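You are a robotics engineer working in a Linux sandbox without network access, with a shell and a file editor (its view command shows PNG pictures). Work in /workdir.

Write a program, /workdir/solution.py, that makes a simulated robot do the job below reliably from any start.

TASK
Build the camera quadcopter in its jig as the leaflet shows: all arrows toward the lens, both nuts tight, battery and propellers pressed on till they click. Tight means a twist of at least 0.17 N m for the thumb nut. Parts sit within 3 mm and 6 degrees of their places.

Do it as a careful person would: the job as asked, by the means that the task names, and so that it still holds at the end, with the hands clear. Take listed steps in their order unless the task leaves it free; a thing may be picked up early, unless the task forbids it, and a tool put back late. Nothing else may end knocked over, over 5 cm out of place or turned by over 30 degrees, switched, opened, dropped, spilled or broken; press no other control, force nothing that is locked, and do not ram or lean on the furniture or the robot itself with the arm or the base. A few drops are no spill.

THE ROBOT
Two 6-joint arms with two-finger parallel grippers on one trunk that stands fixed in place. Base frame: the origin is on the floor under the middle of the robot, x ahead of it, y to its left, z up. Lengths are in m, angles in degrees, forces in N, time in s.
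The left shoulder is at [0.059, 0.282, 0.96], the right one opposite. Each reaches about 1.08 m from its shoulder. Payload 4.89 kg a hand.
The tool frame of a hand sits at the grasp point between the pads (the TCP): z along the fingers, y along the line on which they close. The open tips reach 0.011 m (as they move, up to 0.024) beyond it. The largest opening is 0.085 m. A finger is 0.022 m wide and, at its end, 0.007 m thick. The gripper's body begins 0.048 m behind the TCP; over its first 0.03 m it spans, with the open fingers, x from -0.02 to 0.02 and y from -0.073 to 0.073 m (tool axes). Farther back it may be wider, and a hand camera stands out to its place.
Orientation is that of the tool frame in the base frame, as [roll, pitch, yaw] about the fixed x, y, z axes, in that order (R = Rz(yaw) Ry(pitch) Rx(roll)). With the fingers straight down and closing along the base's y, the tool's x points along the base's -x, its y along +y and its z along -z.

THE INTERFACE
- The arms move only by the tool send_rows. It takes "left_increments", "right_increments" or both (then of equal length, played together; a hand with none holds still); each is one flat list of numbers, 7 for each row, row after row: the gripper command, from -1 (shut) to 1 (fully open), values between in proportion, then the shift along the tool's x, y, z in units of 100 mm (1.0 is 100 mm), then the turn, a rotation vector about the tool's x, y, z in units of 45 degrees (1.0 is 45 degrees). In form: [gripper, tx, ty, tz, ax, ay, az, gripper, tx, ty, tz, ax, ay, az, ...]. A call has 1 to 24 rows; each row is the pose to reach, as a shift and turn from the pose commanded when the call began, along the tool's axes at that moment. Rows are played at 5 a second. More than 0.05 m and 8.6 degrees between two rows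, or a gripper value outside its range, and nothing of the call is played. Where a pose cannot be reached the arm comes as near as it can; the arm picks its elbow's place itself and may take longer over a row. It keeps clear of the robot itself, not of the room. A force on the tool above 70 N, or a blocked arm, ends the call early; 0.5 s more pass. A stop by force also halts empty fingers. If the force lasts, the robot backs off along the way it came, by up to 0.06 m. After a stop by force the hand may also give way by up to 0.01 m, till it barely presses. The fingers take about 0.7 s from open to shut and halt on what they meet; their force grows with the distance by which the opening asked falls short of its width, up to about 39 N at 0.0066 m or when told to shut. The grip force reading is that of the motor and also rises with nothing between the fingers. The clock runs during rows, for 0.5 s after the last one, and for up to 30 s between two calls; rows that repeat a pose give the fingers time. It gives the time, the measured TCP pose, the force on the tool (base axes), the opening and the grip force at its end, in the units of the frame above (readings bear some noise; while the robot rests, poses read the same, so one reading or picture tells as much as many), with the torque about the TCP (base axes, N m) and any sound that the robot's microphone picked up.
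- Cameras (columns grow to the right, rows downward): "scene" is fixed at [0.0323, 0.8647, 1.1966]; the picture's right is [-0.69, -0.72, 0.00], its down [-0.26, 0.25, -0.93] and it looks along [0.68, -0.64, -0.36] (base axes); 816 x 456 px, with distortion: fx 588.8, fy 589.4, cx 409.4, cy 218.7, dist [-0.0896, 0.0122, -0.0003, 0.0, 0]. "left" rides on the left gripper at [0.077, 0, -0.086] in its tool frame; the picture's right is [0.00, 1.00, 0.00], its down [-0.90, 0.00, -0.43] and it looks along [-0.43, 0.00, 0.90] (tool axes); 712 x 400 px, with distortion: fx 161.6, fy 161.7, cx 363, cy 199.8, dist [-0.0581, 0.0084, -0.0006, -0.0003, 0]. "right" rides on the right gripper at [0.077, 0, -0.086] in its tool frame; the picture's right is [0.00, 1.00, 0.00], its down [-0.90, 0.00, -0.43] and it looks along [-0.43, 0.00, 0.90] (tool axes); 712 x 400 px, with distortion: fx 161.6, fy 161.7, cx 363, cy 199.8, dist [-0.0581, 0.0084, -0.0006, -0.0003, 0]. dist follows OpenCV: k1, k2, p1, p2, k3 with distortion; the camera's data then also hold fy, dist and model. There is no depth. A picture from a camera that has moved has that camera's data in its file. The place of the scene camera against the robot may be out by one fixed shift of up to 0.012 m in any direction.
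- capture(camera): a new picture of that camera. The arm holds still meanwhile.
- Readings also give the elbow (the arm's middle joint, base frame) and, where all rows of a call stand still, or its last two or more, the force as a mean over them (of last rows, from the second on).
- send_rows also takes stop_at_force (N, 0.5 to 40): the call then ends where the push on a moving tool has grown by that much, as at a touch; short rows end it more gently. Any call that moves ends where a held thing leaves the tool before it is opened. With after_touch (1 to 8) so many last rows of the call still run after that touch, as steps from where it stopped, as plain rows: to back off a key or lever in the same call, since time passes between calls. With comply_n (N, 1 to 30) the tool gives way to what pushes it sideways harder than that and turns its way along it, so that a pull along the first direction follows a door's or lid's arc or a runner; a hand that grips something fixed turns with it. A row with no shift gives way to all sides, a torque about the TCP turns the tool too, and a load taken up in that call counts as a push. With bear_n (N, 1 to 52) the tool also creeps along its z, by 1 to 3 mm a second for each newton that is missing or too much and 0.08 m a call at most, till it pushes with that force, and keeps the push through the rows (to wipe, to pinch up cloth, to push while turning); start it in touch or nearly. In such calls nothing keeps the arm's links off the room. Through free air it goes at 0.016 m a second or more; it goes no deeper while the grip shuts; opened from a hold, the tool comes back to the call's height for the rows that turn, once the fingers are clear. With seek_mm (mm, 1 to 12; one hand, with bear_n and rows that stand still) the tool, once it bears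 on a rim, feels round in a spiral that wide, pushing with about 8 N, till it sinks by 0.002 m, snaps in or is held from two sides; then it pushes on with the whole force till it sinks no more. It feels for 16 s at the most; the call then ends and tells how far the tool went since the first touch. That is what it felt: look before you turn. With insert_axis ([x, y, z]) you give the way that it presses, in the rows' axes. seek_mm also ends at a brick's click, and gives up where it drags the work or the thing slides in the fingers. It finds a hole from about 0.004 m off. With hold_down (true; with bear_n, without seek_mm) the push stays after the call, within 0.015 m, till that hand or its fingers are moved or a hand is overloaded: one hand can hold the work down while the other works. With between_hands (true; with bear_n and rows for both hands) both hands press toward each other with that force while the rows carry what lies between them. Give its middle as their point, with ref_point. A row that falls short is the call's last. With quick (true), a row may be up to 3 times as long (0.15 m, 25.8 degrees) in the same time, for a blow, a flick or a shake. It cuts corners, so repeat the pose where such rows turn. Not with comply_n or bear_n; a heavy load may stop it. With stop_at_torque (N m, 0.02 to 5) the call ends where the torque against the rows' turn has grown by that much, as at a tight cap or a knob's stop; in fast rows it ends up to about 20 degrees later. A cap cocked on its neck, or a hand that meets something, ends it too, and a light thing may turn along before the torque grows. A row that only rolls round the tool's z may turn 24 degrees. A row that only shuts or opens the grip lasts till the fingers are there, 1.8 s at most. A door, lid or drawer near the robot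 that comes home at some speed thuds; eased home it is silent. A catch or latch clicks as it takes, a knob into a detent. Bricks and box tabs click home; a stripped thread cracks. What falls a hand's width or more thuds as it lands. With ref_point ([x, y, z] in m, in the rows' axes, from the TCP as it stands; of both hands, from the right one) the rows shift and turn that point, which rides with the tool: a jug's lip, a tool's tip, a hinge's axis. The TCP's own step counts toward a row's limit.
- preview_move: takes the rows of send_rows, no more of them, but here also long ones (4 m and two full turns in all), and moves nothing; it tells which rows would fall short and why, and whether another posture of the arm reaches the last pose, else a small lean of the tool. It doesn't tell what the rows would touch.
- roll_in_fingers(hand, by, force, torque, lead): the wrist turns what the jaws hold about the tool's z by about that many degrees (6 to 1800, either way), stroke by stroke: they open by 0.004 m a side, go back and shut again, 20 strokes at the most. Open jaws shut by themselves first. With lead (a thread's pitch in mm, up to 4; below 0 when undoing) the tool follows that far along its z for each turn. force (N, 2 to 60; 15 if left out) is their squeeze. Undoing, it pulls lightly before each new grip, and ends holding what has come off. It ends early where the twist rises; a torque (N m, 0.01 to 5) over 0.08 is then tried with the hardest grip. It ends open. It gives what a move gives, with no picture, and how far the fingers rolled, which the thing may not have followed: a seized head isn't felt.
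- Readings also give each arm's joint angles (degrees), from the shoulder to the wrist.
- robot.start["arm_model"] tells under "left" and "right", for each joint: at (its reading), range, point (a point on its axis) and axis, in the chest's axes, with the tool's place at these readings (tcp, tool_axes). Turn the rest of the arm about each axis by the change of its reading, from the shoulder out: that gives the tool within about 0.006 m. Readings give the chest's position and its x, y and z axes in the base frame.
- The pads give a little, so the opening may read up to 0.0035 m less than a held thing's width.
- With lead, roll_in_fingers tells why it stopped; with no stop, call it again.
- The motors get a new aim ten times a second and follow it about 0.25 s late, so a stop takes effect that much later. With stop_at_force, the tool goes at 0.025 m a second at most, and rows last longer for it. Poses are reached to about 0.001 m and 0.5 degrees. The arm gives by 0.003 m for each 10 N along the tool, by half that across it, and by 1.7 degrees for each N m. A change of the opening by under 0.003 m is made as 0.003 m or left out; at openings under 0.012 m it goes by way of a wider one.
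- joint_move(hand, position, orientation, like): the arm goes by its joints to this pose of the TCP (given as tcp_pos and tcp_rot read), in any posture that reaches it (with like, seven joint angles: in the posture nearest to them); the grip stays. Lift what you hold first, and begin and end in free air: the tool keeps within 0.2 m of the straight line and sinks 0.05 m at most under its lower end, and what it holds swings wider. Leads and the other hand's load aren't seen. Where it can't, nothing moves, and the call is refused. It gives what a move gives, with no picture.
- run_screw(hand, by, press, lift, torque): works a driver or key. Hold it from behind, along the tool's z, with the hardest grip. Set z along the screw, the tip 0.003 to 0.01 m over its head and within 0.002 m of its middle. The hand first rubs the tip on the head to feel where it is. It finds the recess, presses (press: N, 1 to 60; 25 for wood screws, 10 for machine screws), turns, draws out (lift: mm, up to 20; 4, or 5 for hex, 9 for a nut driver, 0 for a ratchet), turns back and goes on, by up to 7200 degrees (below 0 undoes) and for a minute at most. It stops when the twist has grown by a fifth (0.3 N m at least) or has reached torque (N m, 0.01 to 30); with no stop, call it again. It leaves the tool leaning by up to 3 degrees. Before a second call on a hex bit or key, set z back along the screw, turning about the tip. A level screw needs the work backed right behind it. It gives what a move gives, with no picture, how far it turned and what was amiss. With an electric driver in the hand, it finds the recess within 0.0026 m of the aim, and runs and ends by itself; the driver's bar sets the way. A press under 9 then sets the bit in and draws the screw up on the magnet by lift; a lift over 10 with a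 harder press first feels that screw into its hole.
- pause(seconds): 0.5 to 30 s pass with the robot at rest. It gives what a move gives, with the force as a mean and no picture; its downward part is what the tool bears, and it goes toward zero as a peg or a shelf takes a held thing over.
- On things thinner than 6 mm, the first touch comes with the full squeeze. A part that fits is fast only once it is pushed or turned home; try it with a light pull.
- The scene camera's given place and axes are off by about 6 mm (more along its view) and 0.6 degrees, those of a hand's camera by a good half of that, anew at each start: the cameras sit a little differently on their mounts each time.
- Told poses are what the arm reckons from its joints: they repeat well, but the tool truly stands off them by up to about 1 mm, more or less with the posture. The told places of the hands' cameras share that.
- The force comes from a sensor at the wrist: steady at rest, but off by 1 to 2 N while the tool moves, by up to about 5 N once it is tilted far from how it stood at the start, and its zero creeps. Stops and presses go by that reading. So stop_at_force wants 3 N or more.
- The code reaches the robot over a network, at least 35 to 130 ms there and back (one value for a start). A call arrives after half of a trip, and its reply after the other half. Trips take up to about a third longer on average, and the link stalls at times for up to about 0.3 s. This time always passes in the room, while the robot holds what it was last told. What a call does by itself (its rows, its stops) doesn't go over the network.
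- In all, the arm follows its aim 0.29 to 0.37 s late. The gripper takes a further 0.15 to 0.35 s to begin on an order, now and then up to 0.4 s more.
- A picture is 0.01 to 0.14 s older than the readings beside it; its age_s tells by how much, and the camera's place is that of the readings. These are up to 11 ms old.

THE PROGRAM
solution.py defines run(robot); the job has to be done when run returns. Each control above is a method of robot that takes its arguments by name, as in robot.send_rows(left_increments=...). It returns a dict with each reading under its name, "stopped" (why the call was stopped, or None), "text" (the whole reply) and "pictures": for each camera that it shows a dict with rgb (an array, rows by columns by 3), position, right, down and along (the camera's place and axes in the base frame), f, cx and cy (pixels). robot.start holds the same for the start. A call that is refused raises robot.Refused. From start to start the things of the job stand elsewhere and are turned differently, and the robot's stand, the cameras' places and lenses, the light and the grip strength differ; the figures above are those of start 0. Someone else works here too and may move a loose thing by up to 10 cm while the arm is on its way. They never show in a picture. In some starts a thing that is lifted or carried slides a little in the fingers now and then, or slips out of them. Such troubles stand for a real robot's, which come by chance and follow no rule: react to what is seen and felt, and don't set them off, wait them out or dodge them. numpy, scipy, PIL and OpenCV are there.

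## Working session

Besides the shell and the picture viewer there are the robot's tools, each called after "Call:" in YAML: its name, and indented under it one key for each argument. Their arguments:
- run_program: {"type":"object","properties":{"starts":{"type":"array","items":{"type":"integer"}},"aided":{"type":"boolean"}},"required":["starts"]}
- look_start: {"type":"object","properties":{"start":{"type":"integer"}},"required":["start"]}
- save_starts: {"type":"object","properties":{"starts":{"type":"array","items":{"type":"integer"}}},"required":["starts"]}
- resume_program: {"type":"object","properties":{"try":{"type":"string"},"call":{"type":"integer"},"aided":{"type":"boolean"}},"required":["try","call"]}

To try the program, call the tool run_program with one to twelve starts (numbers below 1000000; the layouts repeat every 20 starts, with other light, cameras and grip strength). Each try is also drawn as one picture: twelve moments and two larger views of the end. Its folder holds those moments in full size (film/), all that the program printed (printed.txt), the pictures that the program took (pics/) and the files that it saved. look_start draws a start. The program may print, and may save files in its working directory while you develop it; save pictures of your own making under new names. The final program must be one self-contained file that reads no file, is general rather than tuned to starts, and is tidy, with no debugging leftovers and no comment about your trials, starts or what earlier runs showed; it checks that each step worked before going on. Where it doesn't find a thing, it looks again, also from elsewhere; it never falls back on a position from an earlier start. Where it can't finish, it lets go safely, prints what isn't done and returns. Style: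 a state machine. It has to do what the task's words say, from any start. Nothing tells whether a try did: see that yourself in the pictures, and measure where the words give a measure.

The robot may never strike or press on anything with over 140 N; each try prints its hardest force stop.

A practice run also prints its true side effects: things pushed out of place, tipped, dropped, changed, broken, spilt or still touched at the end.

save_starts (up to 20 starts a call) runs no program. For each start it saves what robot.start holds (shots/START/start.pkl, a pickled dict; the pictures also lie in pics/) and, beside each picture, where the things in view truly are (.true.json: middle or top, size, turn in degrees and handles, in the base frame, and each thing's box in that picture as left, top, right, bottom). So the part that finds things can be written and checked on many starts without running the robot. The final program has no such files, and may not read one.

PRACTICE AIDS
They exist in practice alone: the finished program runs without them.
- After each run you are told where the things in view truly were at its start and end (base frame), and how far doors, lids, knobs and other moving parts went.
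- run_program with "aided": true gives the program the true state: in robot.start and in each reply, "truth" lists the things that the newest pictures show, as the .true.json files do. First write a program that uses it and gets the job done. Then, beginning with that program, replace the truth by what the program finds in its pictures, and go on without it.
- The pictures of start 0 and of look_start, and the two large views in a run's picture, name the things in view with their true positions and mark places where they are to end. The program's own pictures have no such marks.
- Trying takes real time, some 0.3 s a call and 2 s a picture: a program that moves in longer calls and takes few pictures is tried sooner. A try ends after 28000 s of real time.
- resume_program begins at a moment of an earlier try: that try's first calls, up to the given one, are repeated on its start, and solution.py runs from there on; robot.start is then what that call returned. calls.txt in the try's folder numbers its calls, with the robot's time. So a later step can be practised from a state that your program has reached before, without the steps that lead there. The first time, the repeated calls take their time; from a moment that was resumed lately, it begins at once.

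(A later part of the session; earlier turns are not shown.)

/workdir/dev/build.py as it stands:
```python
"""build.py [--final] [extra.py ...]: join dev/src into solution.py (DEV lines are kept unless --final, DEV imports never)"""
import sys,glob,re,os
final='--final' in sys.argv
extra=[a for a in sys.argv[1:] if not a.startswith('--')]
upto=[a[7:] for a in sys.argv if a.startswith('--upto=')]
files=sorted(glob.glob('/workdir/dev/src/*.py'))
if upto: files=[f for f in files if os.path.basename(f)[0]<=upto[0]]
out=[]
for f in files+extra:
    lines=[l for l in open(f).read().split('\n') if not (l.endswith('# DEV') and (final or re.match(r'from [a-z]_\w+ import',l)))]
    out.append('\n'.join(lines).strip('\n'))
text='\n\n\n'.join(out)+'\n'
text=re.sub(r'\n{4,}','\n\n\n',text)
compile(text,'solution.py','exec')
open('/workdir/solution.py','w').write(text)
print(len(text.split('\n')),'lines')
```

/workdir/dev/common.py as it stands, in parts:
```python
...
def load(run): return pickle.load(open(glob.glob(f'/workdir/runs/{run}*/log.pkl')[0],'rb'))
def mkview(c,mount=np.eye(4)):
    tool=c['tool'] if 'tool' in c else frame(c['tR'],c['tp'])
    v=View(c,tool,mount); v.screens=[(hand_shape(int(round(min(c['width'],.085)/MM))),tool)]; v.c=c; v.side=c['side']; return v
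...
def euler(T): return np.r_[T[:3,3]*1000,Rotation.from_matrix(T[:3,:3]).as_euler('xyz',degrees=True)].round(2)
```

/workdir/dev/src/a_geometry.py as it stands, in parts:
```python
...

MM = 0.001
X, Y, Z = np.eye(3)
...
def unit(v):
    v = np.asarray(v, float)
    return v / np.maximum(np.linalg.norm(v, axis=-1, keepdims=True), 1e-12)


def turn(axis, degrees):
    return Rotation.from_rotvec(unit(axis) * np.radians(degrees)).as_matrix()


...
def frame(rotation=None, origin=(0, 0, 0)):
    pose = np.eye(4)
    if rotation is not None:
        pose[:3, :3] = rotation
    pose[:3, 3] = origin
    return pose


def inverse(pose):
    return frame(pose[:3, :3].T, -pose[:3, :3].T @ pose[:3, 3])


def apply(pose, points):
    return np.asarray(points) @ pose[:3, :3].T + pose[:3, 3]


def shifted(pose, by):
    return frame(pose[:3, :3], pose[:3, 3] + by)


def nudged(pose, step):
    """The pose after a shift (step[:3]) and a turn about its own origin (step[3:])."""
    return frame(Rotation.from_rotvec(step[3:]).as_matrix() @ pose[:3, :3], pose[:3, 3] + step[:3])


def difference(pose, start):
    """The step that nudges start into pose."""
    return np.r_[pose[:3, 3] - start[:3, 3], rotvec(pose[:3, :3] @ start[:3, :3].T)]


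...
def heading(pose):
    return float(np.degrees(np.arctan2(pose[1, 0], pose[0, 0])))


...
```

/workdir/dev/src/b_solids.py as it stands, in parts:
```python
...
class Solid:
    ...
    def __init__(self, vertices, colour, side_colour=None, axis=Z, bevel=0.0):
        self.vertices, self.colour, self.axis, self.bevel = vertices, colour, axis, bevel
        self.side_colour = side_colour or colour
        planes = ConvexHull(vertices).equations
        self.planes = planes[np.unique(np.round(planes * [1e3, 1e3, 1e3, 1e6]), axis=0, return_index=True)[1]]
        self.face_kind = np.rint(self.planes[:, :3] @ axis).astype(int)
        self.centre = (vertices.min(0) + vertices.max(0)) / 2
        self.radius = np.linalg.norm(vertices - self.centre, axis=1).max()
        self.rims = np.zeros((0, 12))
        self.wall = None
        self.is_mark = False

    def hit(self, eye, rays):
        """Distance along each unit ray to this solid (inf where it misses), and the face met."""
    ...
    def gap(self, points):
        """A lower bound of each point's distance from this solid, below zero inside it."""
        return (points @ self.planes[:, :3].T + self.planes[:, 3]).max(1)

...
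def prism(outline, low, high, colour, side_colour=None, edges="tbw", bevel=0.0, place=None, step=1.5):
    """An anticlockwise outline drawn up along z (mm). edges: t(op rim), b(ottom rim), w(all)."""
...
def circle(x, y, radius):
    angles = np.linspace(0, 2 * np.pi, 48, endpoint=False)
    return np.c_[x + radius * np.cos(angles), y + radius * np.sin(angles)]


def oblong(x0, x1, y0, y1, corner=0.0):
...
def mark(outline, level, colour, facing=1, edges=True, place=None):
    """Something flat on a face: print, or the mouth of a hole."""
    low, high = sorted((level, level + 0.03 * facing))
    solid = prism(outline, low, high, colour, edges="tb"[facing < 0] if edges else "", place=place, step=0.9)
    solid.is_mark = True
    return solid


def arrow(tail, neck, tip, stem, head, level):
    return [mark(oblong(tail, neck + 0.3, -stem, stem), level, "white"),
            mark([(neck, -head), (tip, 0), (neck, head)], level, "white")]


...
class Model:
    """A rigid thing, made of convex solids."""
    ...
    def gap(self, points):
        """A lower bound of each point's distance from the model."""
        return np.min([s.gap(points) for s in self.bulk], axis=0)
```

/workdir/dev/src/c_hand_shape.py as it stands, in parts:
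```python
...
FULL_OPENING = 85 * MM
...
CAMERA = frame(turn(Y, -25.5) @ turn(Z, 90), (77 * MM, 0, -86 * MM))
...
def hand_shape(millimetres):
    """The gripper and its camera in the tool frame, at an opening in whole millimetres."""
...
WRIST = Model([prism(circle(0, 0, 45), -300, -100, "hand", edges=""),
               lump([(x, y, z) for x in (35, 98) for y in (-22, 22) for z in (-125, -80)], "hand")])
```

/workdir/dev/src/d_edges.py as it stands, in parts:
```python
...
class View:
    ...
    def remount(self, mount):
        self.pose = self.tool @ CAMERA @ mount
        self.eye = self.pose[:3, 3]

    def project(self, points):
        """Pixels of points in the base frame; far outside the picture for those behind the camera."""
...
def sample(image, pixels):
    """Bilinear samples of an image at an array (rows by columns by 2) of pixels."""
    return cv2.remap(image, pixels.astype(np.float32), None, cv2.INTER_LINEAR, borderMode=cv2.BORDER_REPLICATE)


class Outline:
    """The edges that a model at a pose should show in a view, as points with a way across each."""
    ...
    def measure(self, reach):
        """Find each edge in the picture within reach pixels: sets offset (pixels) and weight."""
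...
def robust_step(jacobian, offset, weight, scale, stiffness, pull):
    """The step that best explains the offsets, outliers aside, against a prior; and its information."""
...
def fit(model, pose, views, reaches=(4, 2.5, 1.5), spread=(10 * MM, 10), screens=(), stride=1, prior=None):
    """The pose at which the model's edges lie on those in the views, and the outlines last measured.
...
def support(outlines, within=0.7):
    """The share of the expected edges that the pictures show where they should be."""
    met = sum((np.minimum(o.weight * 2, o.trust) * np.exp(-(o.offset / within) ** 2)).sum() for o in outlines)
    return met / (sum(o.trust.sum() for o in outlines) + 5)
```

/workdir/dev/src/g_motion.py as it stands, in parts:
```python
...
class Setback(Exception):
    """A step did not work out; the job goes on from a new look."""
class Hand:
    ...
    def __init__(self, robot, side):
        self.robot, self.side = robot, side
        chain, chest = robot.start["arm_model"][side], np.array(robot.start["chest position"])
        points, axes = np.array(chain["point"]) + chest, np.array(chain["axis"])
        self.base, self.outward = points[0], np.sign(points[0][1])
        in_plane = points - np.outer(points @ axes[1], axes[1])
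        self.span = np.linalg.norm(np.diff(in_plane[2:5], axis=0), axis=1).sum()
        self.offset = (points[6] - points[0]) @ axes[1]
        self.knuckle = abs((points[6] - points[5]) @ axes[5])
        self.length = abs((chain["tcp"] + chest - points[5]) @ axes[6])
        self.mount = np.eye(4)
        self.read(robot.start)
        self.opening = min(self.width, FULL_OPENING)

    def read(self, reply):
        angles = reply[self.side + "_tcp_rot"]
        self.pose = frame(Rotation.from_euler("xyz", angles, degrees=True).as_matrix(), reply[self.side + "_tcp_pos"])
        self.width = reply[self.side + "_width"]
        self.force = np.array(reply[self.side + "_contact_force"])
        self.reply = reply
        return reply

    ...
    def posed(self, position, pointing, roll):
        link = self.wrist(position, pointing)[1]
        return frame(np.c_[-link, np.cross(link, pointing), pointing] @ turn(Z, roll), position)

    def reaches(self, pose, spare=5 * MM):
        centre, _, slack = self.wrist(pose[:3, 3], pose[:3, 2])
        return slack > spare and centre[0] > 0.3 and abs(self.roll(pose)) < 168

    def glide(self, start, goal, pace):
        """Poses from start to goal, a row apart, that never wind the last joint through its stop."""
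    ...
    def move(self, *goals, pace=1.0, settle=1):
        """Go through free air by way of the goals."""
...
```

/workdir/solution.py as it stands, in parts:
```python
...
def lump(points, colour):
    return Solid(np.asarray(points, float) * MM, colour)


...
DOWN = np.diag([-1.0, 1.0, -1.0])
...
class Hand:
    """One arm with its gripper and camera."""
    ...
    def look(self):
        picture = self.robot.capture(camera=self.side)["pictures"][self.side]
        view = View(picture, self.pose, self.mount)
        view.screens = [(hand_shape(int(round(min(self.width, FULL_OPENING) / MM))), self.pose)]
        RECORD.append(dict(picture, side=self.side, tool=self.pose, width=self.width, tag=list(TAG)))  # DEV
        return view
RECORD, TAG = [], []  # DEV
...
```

View /tmp/a.png

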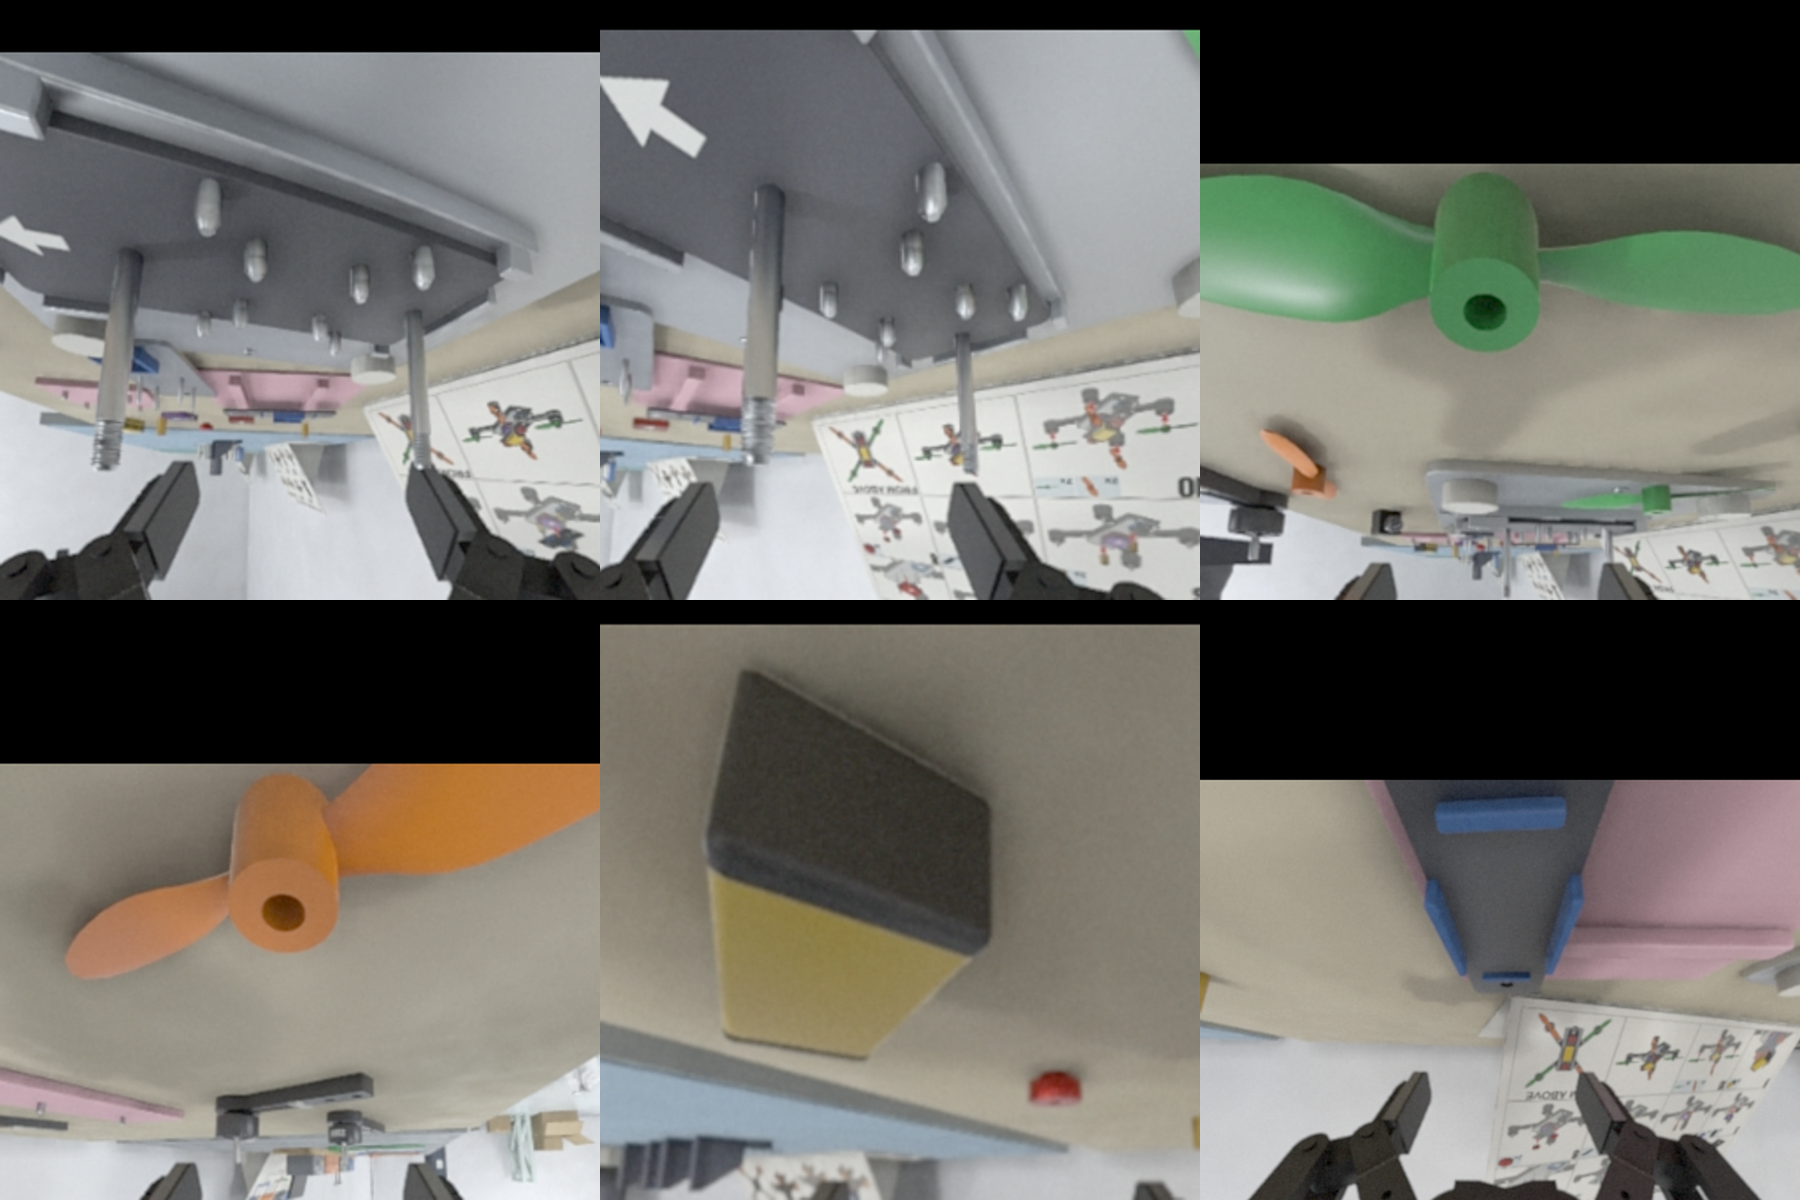

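```bash
cd /workdir; python3 - <<'EOF'
p='dev/src/b_solids.py'; s=open(p).read()
s+='''
    @functools.cached_property
    def skin(self):
        """Points all over the model's surface."""
        step = max(2 * MM, self.radius / 45)
        points = []
        for solid in self.bulk:
            for a, b, c in solid.vertices[ConvexHull(solid.vertices).simplices]:
                count = int(np.linalg.norm([b - a, c - b, a - c], axis=1).max() / step * 1.5) + 1
                i, j = np.triu_indices(count + 1)
                points.append(a + np.outer(i, b - a) / count + np.outer(count - j, c - a) / count)
        points = np.vstack(points)
        return points[np.unique(np.round(points / step), axis=0, return_index=True)[1]]
'''
open(p,'w').write(s)
EOF
cat > dev/src/c_models.py <<'EOF'
from c_hand_shape import *  # DEV


# ---------------------------------------------------------------- the kit (mm; +x toward the lens, +z up)

CORNERS = [(1, 1), (-1, 1), (-1, -1), (1, -1)]
STUD, MOTOR = 44, 110


def pin(x, y, radius, low, high):
    return prism(circle(x, y, radius)[::6], low, high, "metal", edges="")


def jig_model():
    solids = [prism(oblong(-100, 100, -100, 100, 12.4), 0, 6, "grey", step=6),
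              prism(oblong(-60, 84, -32.5, 32.5), 6, 14, "grey", edges=""),
              prism(oblong(-56, 80, -28.3, 28.3, 5), 14, 18, "dark", edges="t", step=3),
              *arrow(58.2, 65.6, 74, 2.55, 7.1, 18)]
    for side in (-1, 1):
        solids += [prism(oblong(x0, x1, 28.5 * side, 32.5 * side), 14, 21, "grey", edges="")
                   for x0, x1 in ((51, 79), (-60, -48))]
        solids += [prism(oblong(12 + 68.3 * side, 12 + 72.3 * side, -21, 21), 14, 21, "grey", edges=""),
                   pin(STUD * side, 0, 3, 18, 72)]
    for i, j in CORNERS:
        solids.append(prism(circle(77.78 * i, 77.78 * j, 14), 6, 18, "cream", step=2))
        solids += [pin(r * i * 0.7071, r * j * 0.7071, 2.3, 18, 27.5) for r in (20, 36)]
    return Model(solids)


def arm_model():
    return Model([prism(oblong(13, 100, -7.9, 7.9, 1.5), 0, 10.2, "dark", bevel=0.4),
                  prism(circle(MOTOR, 0, 15.8), 0, 10.2, "dark", bevel=0.4),
                  prism(circle(MOTOR, 0, 14.4), 10.2, 29, "motor", "dark", edges="w"),
                  prism(oblong(52.3, 59.4, -8.4, 8.4), 9.7, 11.1, "white", edges="t", step=1),
                  mark(circle(20, 0, 2.66), 10.2, "hole"), mark(circle(36, 0, 2.66), 10.2, "hole"),
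                  pin(MOTOR, 0, 5, 29, 31), pin(MOTOR, 0, 2.5, 31, 44)])


def clamp_model():
    walls = [oblong(53, 79.1, 10.7, 13.3), oblong(53, 79.1, -13.3, -10.7),
             oblong(53, 55.6, -13.3, 13.3), oblong(76.5, 79.1, -13.3, 13.3)]
    return Model([prism(oblong(-56, 80, -28.1, 28.1, 6.5), 0, 3, "grey", "metal", edges="t", step=2),
                  *[mark(circle(STUD * side, 0, 3.15), 3, "hole") for side in (-1, 1)],
                  *[prism(wall, 3, 11.2, "blue", bevel=0.5) for wall in walls],
                  *[pin(15.25 * i, 15.25 * j, 1.65, 3, 24) for i, j in CORNERS]])


def board_model(colour):
    return Model([prism(oblong(-20.1, 20.1, -20.1, 20.1, 3.5), 0, 9.3, colour, bevel=0.3),
                  *[mark(circle(15.25 * i, 15.25 * j, 1.85), 9.3, "hole") for i, j in CORNERS],
                  *arrow(-3.9, 3.7, 12.7, 2.8, 7.7, 9.3)])


def camera_model():
    lens = frame(turn(Y, 90), (0, 0, 13.7 * MM))
    return Model([prism(oblong(-9.75, 9.75, -9.8, 9.8, 1.2), 0, 22, "dark", bevel=1, step=1),
                  prism(circle(0, 0, 5), 9.75, 13.8, "dark", place=lens, edges="w"),
                  prism(circle(0, 0, 6.5), 13.8, 20.1, "dark", place=lens, bevel=0.5, step=1)])


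def ring_model(radius, height, bore, colour, edges):
    return Model([prism(circle(0, 0, radius), 0, height, colour, edges=edges, bevel=0.3, step=1),
                  mark(circle(0, 0, bore), height, "hole"), mark(circle(0, 0, bore), 0, "hole", facing=-1)])


def deck_model():
    solids = [prism(oblong(-56, 73.6, -18.2, 18.2, 6), 0, 3.2, "dark", step=2, bevel=0.3),
              *arrow(59.1, 64.4, 71.1, 2.1, 6, 3.2)]
    for side in (-1, 1):
        solids += [mark(circle(STUD * side, 0, 3.2), 3.2, "hole"),
                   prism(oblong(-17.6, 17.6, 15.2 * side, 18.3 * side), 3.2, 11.2, "blue", bevel=0.7),
                   prism(oblong(29.5 * side, 32.6 * side, -10.8, 10.8), 3.2, 7, "blue", bevel=0.7)]
    return Model(solids)


def battery_model():
    return Model([prism(oblong(-25.5, 25.5, -15, 15), 0, 24, "yellow", bevel=1),
                  *[prism(oblong(25.5 * side, 29 * side, -15, 15), 0, 24, "dark", bevel=1) for side in (-1, 1)]])


JIG = jig_model()
EOF
cat > dev/src/h_world.py <<'EOF'
from c_models import *  # DEV
from g_motion import *  # DEV


# ---------------------------------------------------------------- what stands on the table, and getting about

class Thing:
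    """A model at a pose."""

    def __init__(self, model, pose):
        self.model, self.pose = model, pose

    @property
    def centre(self):
        return apply(self.pose, self.model.centre)


class World:
    """The table with the jig, the parts and whatever else must not be hit."""

    def __init__(self, hands):
        self.hands = hands
        self.jig = None
        self.fixtures, self.parts = [], []

    @property
    def table(self):
        return self.jig.pose[2, 3]

    def things(self, *but):
        return [thing for thing in [self.jig, *self.fixtures, *self.parts] if thing not in but]

    def cloud(self, *but, near=None, within=np.inf):
        """Surface points of all things but those named, optionally only those near a point."""
        points = [np.zeros((0, 3))]
        for thing in self.things(*but):
            if near is None or np.linalg.norm((thing.centre - near)[:2]) < within + thing.model.radius:
                points.append(apply(thing.pose, thing.model.skin))
        points = np.vstack(points)
        return points if near is None else points[np.linalg.norm((points - near)[:, :2], axis=1) < within]

    def room(self, bodies, cloud, enough):
        """How far the (model, pose) bodies stay from the cloud and the table, counted up to enough."""
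        least = enough
        for model, pose in bodies:
            corners = apply(pose, model.vertices)
            low, high = corners.min(0), corners.max(0)
            points = cloud[cloud[:, 2] > low[2] - enough]
            points = points[((points > low - enough) & (points < high + enough)).all(1)]
            least = min(least, low[2] - self.table, model.nearest(apply(inverse(pose), points), enough))
        return least

    def bodies(self, hand, tool, opening=None):
        """The hand at this pose, with what it holds."""
        opening = max(hand.opening, min(hand.width, FULL_OPENING)) if opening is None else opening
        held = [(hand.load.model, tool @ hand.hold)] if hand.load else []
        return [(hand_shape(int(round(opening / MM))), tool), (WRIST, tool)] + held

    def rest_pose(self, hand):
        return hand.posed(hand.base + (0.36, 0.2 * hand.outward, 0.06), -Z, 0)

    def park(self, hand):
        if np.linalg.norm(hand.pose[:3, 3] - self.rest_pose(hand)[:3, 3]) > 0.02:
            self.go(hand, self.rest_pose(hand))

    def travel(self, hand, goal, settle=1):
        """Bring a hand to the goal, with the other one out of its way."""
        for other in self.hands:
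            if other is not hand:
                self.park(other)
        self.go(hand, goal, settle)

    def go(self, hand, goal, settle=1):
        cloud = self.cloud(hand.load)
        ends = [self.room(self.bodies(hand, pose), cloud, 15 * MM) for pose in (hand.pose, goal)]
        routes = [[goal]]
        for back, height in itertools.product((0, 0.05, 0.12, 0.2), (0.085, 0.14, 0.3)):
            first, last = (self.raised(hand, pose, height) for pose in (hand.pose, goal))
            aside = [self.raised(hand, shifted(pose, -back * X), height) for pose in (first, last)] if back else []
            routes.append([first, *aside, last, goal])
        for route in routes:
            poses = [pose for a, b in zip([hand.pose] + route, route) for pose in hand.glide(a, b, 0.3)]
            margins = [min(15 * MM, *(end - MM + 0.3 * np.linalg.norm(pose[:3, 3] - at[:3, 3])
                                      for end, at in zip(ends, (hand.pose, goal)))) for pose in poses]
            if all(hand.reaches(pose, 0) and self.room(self.bodies(hand, pose), cloud, 15 * MM) >= margin
                   for pose, margin in zip(poses, margins)):
                low = min(pose[2, 3] for pose in (hand.pose, goal)) < self.table + 0.1
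                return hand.move(*route, pace=1.0 if hand.load or low else 2.0, settle=settle)
        raise Setback(f"there is no clear way for the {hand.side} hand")

    def raised(self, hand, pose, height):
        """The pose lifted to this height over the table, and drawn in as far as the arm's reach demands."""
        pose = shifted(pose, Z * max(0, self.table + height - pose[2, 3]))
        roll, inward = hand.roll(pose), unit((hand.base - pose[:3, 3]) * [1, 1, 0])
        for step in np.arange(0, 0.15, 0.004):
            drawn = hand.posed(pose[:3, 3] + step * inward, pose[:3, 2], roll)
            if hand.reaches(drawn):
                return drawn
        return pose

    def viewpoint(self, hand, target, eye, like, size=0.0, give=0.3):
        """A pose with the camera near eye and the target in clear view, turned as much like `like` as may be."""
        cloud = self.cloud(hand.load, near=eye, within=0.4 + give)
        outward = unit((eye - hand.base) * [1, 1, 0])
        options = [(abs(yaw) + 2.5 * lean + 2500 * back, back, turn(np.cross(outward, Z), lean) @ turn(Z, yaw) @ like)
                   for back in np.arange(0, give + 0.001, 0.02) for lean in (0, 8, 16, 26, 38)
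                   for yaw in range(-180, 180, 30)]
        for _, back, rotation in sorted(options, key=lambda option: option[0]):
            spot = eye - back * outward
            x, y, z = (target - spot) @ rotation @ CAMERA[:3, :3]
            extent = np.degrees(size / np.linalg.norm(target - spot))
            if not (-50 + extent < np.degrees(np.arctan2(y, z)) < 4 - extent and abs(x) < z) or rotation[2, 2] > -0.65:
                continue
            tool = frame(rotation, spot - rotation @ CAMERA[:3, 3])
            if hand.reaches(tool, 10 * MM) and self.room(self.bodies(hand, tool), cloud, 0.016) > 0.015:
                return tool
        return None
EOF
python3 - <<'EOF'
p='/workdir/dev/src/b_solids.py'; s=open(p).read()
s=s.replace('''    @functools.cached_property
    def skin''','''    def nearest(self, points, enough):
        """The least gap between the model and any of the points, counted up to enough."""
        least = enough
        for solid in self.bulk if len(points) else ():
            close = points[((points > solid.low - least) & (points < solid.high + least)).all(1)] if least > 0 else points
            least = min(least, solid.gap(close).min(initial=least))
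        return least

    @functools.cached_property
    def skin''')
s=s.replace('''        self.centre = (vertices.min(0) + vertices.max(0)) / 2
''','''        self.low, self.high = vertices.min(0), vertices.max(0)
        self.centre = (self.low + self.high) / 2
''')
s=s.replace('''points[((points > solid.low - least) & (points < solid.high + least)).all(1)] if least > 0 else points''','''points[((points > solid.low - max(least, 0)) & (points < solid.high + max(least, 0))).all(1)]''')
open(p,'w').write(s)
p='/workdir/dev/src/g_motion.py'; s=open(p).read()
s=s.replace('''        self.mount = np.eye(4)
''','''        self.mount = np.eye(4)
        self.load, self.hold = None, None
''')
open(p,'w').write(s)
EOF
cat > dev/src/e_jig.py <<'EOF'
from c_models import *  # DEV
from d_edges import *  # DEV


# ---------------------------------------------------------------- finding the jig, and the cameras' true mounts

def plan_grid(centre, half, step):
    """A square grid of level points: rows run along y, columns along x."""
    xs, ys = (np.arange(-h, h + step / 2, step) for h in np.ones(2) * half)
    return np.stack([*np.meshgrid(xs, ys), np.zeros((len(ys), len(xs)))], -1) + centre


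def find_jig(views):
    """The pose of the jig, by the pattern of its dark base plate and light pads, and how well it matches."""
    step = 4 * MM
    patch = plan_grid(np.zeros(3), 0.13, step)
    best = (-1, None)
    templates = []
    for yaw in range(0, 360, 6):
        x, y = (patch @ turn(Z, yaw))[..., :2].transpose(2, 0, 1) / MM
        pads = np.hypot(abs(x) - 77.8, abs(y) - 77.8)
        plate, rim = np.maximum(abs(x - 12) - 68, abs(y) - 28), np.maximum(abs(x), abs(y)) - 100
        layers = [(pads < 13, (pads > 15) & (pads < 22)), ((plate > 3) & (plate < 20), plate < -1)]
        templates.append((yaw, sum(light / light.sum() - dark / dark.sum() for light, dark in layers).astype(np.float32),
                          (rim < 0)))
    middle = np.mean([view.eye for view in views], axis=0)
    for drop in np.arange(0.2, 0.45, 0.02):
        grid = plan_grid(middle + (0.15, 0, -drop), 0.36, step)
        shade = np.mean([sample(np.log(view.smooth.sum(2) + 20), view.project(grid)) for view in views], axis=0)
        shade = np.clip(shade - cv2.GaussianBlur(shade, (0, 0), 12), -0.5, 0.4)
        for yaw, template, _ in templates:
            _, match, _, (column, row) = cv2.minMaxLoc(cv2.matchTemplate(shade, template, cv2.TM_CCORR))
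            if match > best[0]:
                spot = grid[row + len(patch) // 2, column + len(patch) // 2]
                best = match, frame(turn(Z, yaw), spot - 18 * MM * Z)
    pose, outlines = fit(JIG, best[1], views, (5, 4, 3, 2), (0.02, (0.01, 0.01, 10)))
    return pose, support(outlines, 2.5)


def calibrate(views, pose, mount, spread):
    """The jig's pose and the camera's mount that together explain views from several sides, and how well."""
    prior = pose
    stiffness = np.diag(0.1 / np.r_[[spread] * 3, np.radians([0.1, 0.1, 5]), [4 * MM] * 3, np.radians([0.5] * 3)] ** 2)
    for reach in (8, 6, 4, 3, 2, 1.5):
        outlines = []
        for view in views:
            view.remount(mount)
            outlines.append(Outline(view, JIG, pose).measure(reach))
        jacobian = np.vstack([np.c_[o.jacobian(pose[:3, 3]),
                                    -o.jacobian(o.view.eye) @ np.kron(np.eye(2), o.view.pose[:3, :3])] for o in outlines])
        step = robust_step(jacobian, np.concatenate([o.offset for o in outlines]),
                           np.concatenate([o.weight for o in outlines]), max(0.35, reach / 4), stiffness,
                           np.r_[difference(prior, pose), difference(np.eye(4), mount)])[0]
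        pose, mount = nudged(pose, step[:6]), mount @ nudged(np.eye(4), step[6:])
    for view in views:
        view.remount(mount)
    return pose, mount, support(outlines)
EOF
cat > /tmp/t.py <<'EOF'
import sys; sys.path[:0]=['/workdir/dev']
from common import *
from e_jig import *
cv2.setNumThreads(1)
for s in range(20,32):
    V=[mkview(c) for c in load(f'005_start{s}')]
    t=time.time(); T,q=find_jig(V); print(s,euler(T),round(q,2),round(time.time()-t,1))
EOF
python3 /tmp/t.py
```

```text
20 [778.18 149.22 739.01  -0.    -0.   179.93] 0.71 0.4
21 [731.89  54.01 737.6   -0.    -0.   179.97] 0.8 0.4
22 [627.48 -49.35 737.78  -0.     0.   179.7 ] 0.7 0.4
23 [ 630.27  100.33  732.35    0.      0.   -179.92] 0.7 0.4
24 [780.71  92.81 735.79   0.     0.   179.54] 0.73 0.4
25 [780.67  93.59 739.53   0.    -0.   179.93] 0.76 0.4
26 [725.88  -0.83 740.47  -0.    -0.   179.82] 0.8 0.4
27 [830.17  -1.51 736.17   0.    -0.   179.79] 0.78 0.4
28 [676.83 101.32 739.56  -0.     0.   179.82] 0.72 0.4
29 [ 629.31  -48.75  742.41   -0.     -0.   -179.98] 0.77 0.4
30 [ 679.64  101.1   738.48   -0.      0.   -179.83] 0.73 0.4
31 [ 776.01  -49.    744.48   -0.     -0.   -179.91] 0.78 0.4
```

```bash
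cd /workdir; cat > dev/exp/survey.py <<'EOF'
import pickle, time, os
def facing(direction):
    return turn(Z, np.degrees(np.arctan2(direction[1], direction[0]))) @ DOWN
def run(robot):
    t0=time.time()
    hands=[Hand(robot,s) for s in ('left','right')]
    world=World(hands); info={}
    views=[]
    for h in sorted(hands,key=lambda h:h.pose[1,3]*h.outward):
        h.move(frame(turn(Y,-12)@DOWN,(0.65,0.19*h.outward,1.02)),pace=2)
        TAG[:]=['first']; views.append(h.look())
    pose,q=find_jig(views)
    world.jig=Thing(JIG,pose)
    world.fixtures=[Thing(Model([lump([(x,y,z) for y in(-300,300) for x,z in((-140,0),(-210,255),(-400,0))],'x')]),pose)]
    try:
      for h in sorted(hands,key=lambda h:-np.linalg.norm(h.base-pose[:3,3])):
        J=world.jig.pose[:3,3]; r=unit((J-h.base)*[1,1,0]); views=[]
        for yaw,off,height,lean in ((-80*h.outward,.05,.17,0),(0,.15,.15,25),(0,.04,.19,0),(70*h.outward,.1,.17,15),(140*h.outward,.03,.16,0)):
            d=turn(Z,yaw)@r
            tool=world.viewpoint(h,J,J-off*d+height*Z,turn(np.cross(d,Z),lean)@facing(d),0.07)
            if tool is None: print('no view',h.side,yaw); continue
            world.travel(h,tool,2); TAG[:]=['calib']; views.append(h.look())
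        T,h.mount,q=calibrate(views,world.jig.pose,h.mount,0.01)
        world.jig.pose=T; info[h.side]=(T,h.mount)
        print(h.side,(T[:3,3]*1000).round(2),round(heading(T),2),(difference(h.mount,np.eye(4))*np.repeat([1000,57.3],3)).round(2),round(q,2))
        J=T[:3,3]
        for k,dy in enumerate((0.09,0.27,0.44)):
            for dx in (-0.17,-0.01,0.15)[::1 if k%2==0 else -1]:
                spot=J+(dx,dy*h.outward,0)
                tool=world.viewpoint(h,spot,spot+0.2*Z,facing(X),0.06)
                if tool is None: print('no view',h.side,dx,dy); continue
                world.travel(h,tool,1); TAG[:]=['survey']; h.look()
    except Setback as e: print('SETBACK',e)
    pickle.dump(RECORD,open('log.pkl','wb'))
    pickle.dump(info,open('info.pkl','wb'))
    print('real',round(time.time()-t0),'cpu',round(time.process_time()))
EOF
sed -i 's/^MM = 0.001$/MM = 0.001/' dev/src/a_geometry.py
python3 dev/build.py dev/exp/survey.py
cat > dev/fake.py <<'EOF'
"""a kinematic stand-in for the robot, to catch plain errors"""
import pickle,numpy as np
from scipy.spatial.transform import Rotation as Rot
class Fake:
    class Refused(Exception): pass
    def __init__(s,layout,pics):
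        s.start=pickle.load(open(f'/workdir/shots/{layout}/start.pkl','rb')); s.o=dict(s.start); s.pics=pics; s.t=0; s.n=0
    def send_rows(s,quick=False,**kw):
        s.n+=1
        for side in('left','right'):
            if side+'_increments' in kw:
                r=np.array(kw[side+'_increments']).reshape(-1,7); assert len(r)<=24
                P=np.vstack([[0,0,0],r[:,1:4]*.1]); Q=Rot.from_rotvec(np.vstack([[0,0,0],r[:,4:]*45]),degrees=True)
                k=3 if quick else 1
                assert np.linalg.norm(np.diff(P,axis=0),axis=1).max()<=.05*k and np.degrees((Q[:-1].inv()*Q[1:]).magnitude()).max()<=8.6*k
                R=Rot.from_euler('xyz',s.o[side+'_tcp_rot'],degrees=True)
                s.o[side+'_tcp_pos']=list(s.o[side+'_tcp_pos']+R.apply(P[-1])); s.o[side+'_tcp_rot']=list((R*Q[-1]).as_euler('xyz',degrees=True)); s.t+=len(r)*.2+.5
        return dict(s.o)
    def capture(s,camera): return {'pictures':{camera:[p for p in s.pics if p['side']==camera][0]}}
EOF
cd /tmp; python3 - <<'EOF'
import sys,pickle; sys.path[:0]=['/workdir','/workdir/dev']
import solution,fake
solution.calibrate=lambda v,p,m,s:(p,m,0)
for l in (0,2,7,11):
    f=fake.Fake(l,pickle.load(open(f'/workdir/runs/005_start{20+l}/log.pkl','rb'))); solution.run(f); print(f.t,f.n)
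EOF
```

```text
860 lines
right [775.98 150.08 740.49] 179.93 [0. 0. 0. 0. 0. 0.] 0
left [775.98 150.08 740.49] 179.93 [0. 0. 0. 0. 0. 0.] 0
real 4 cpu 5
69.5 35
left [631.99 -48.99 738.68] -179.45 [0. 0. 0. 0. 0. 0.] 0
right [631.99 -48.99 738.68] -179.45 [0. 0. 0. 0. 0. 0.] 0
real 3 cpu 8
63.80000000000001 34
left [ 8.3072e+02 -3.4000e-01  7.3642e+02] 179.85 [0. 0. 0. 0. 0. 0.] 0
right [ 8.3072e+02 -3.4000e-01  7.3642e+02] 179.85 [0. 0. 0. 0. 0. 0.] 0
real 4 cpu 12
67.00000000000001 36
left [776.26 -49.3  746.38] -179.82 [0. 0. 0. 0. 0. 0.] 0
right [776.26 -49.3  746.38] -179.82 [0. 0. 0. 0. 0. 0.] 0
real 3 cpu 15
62.60000000000002 34
```

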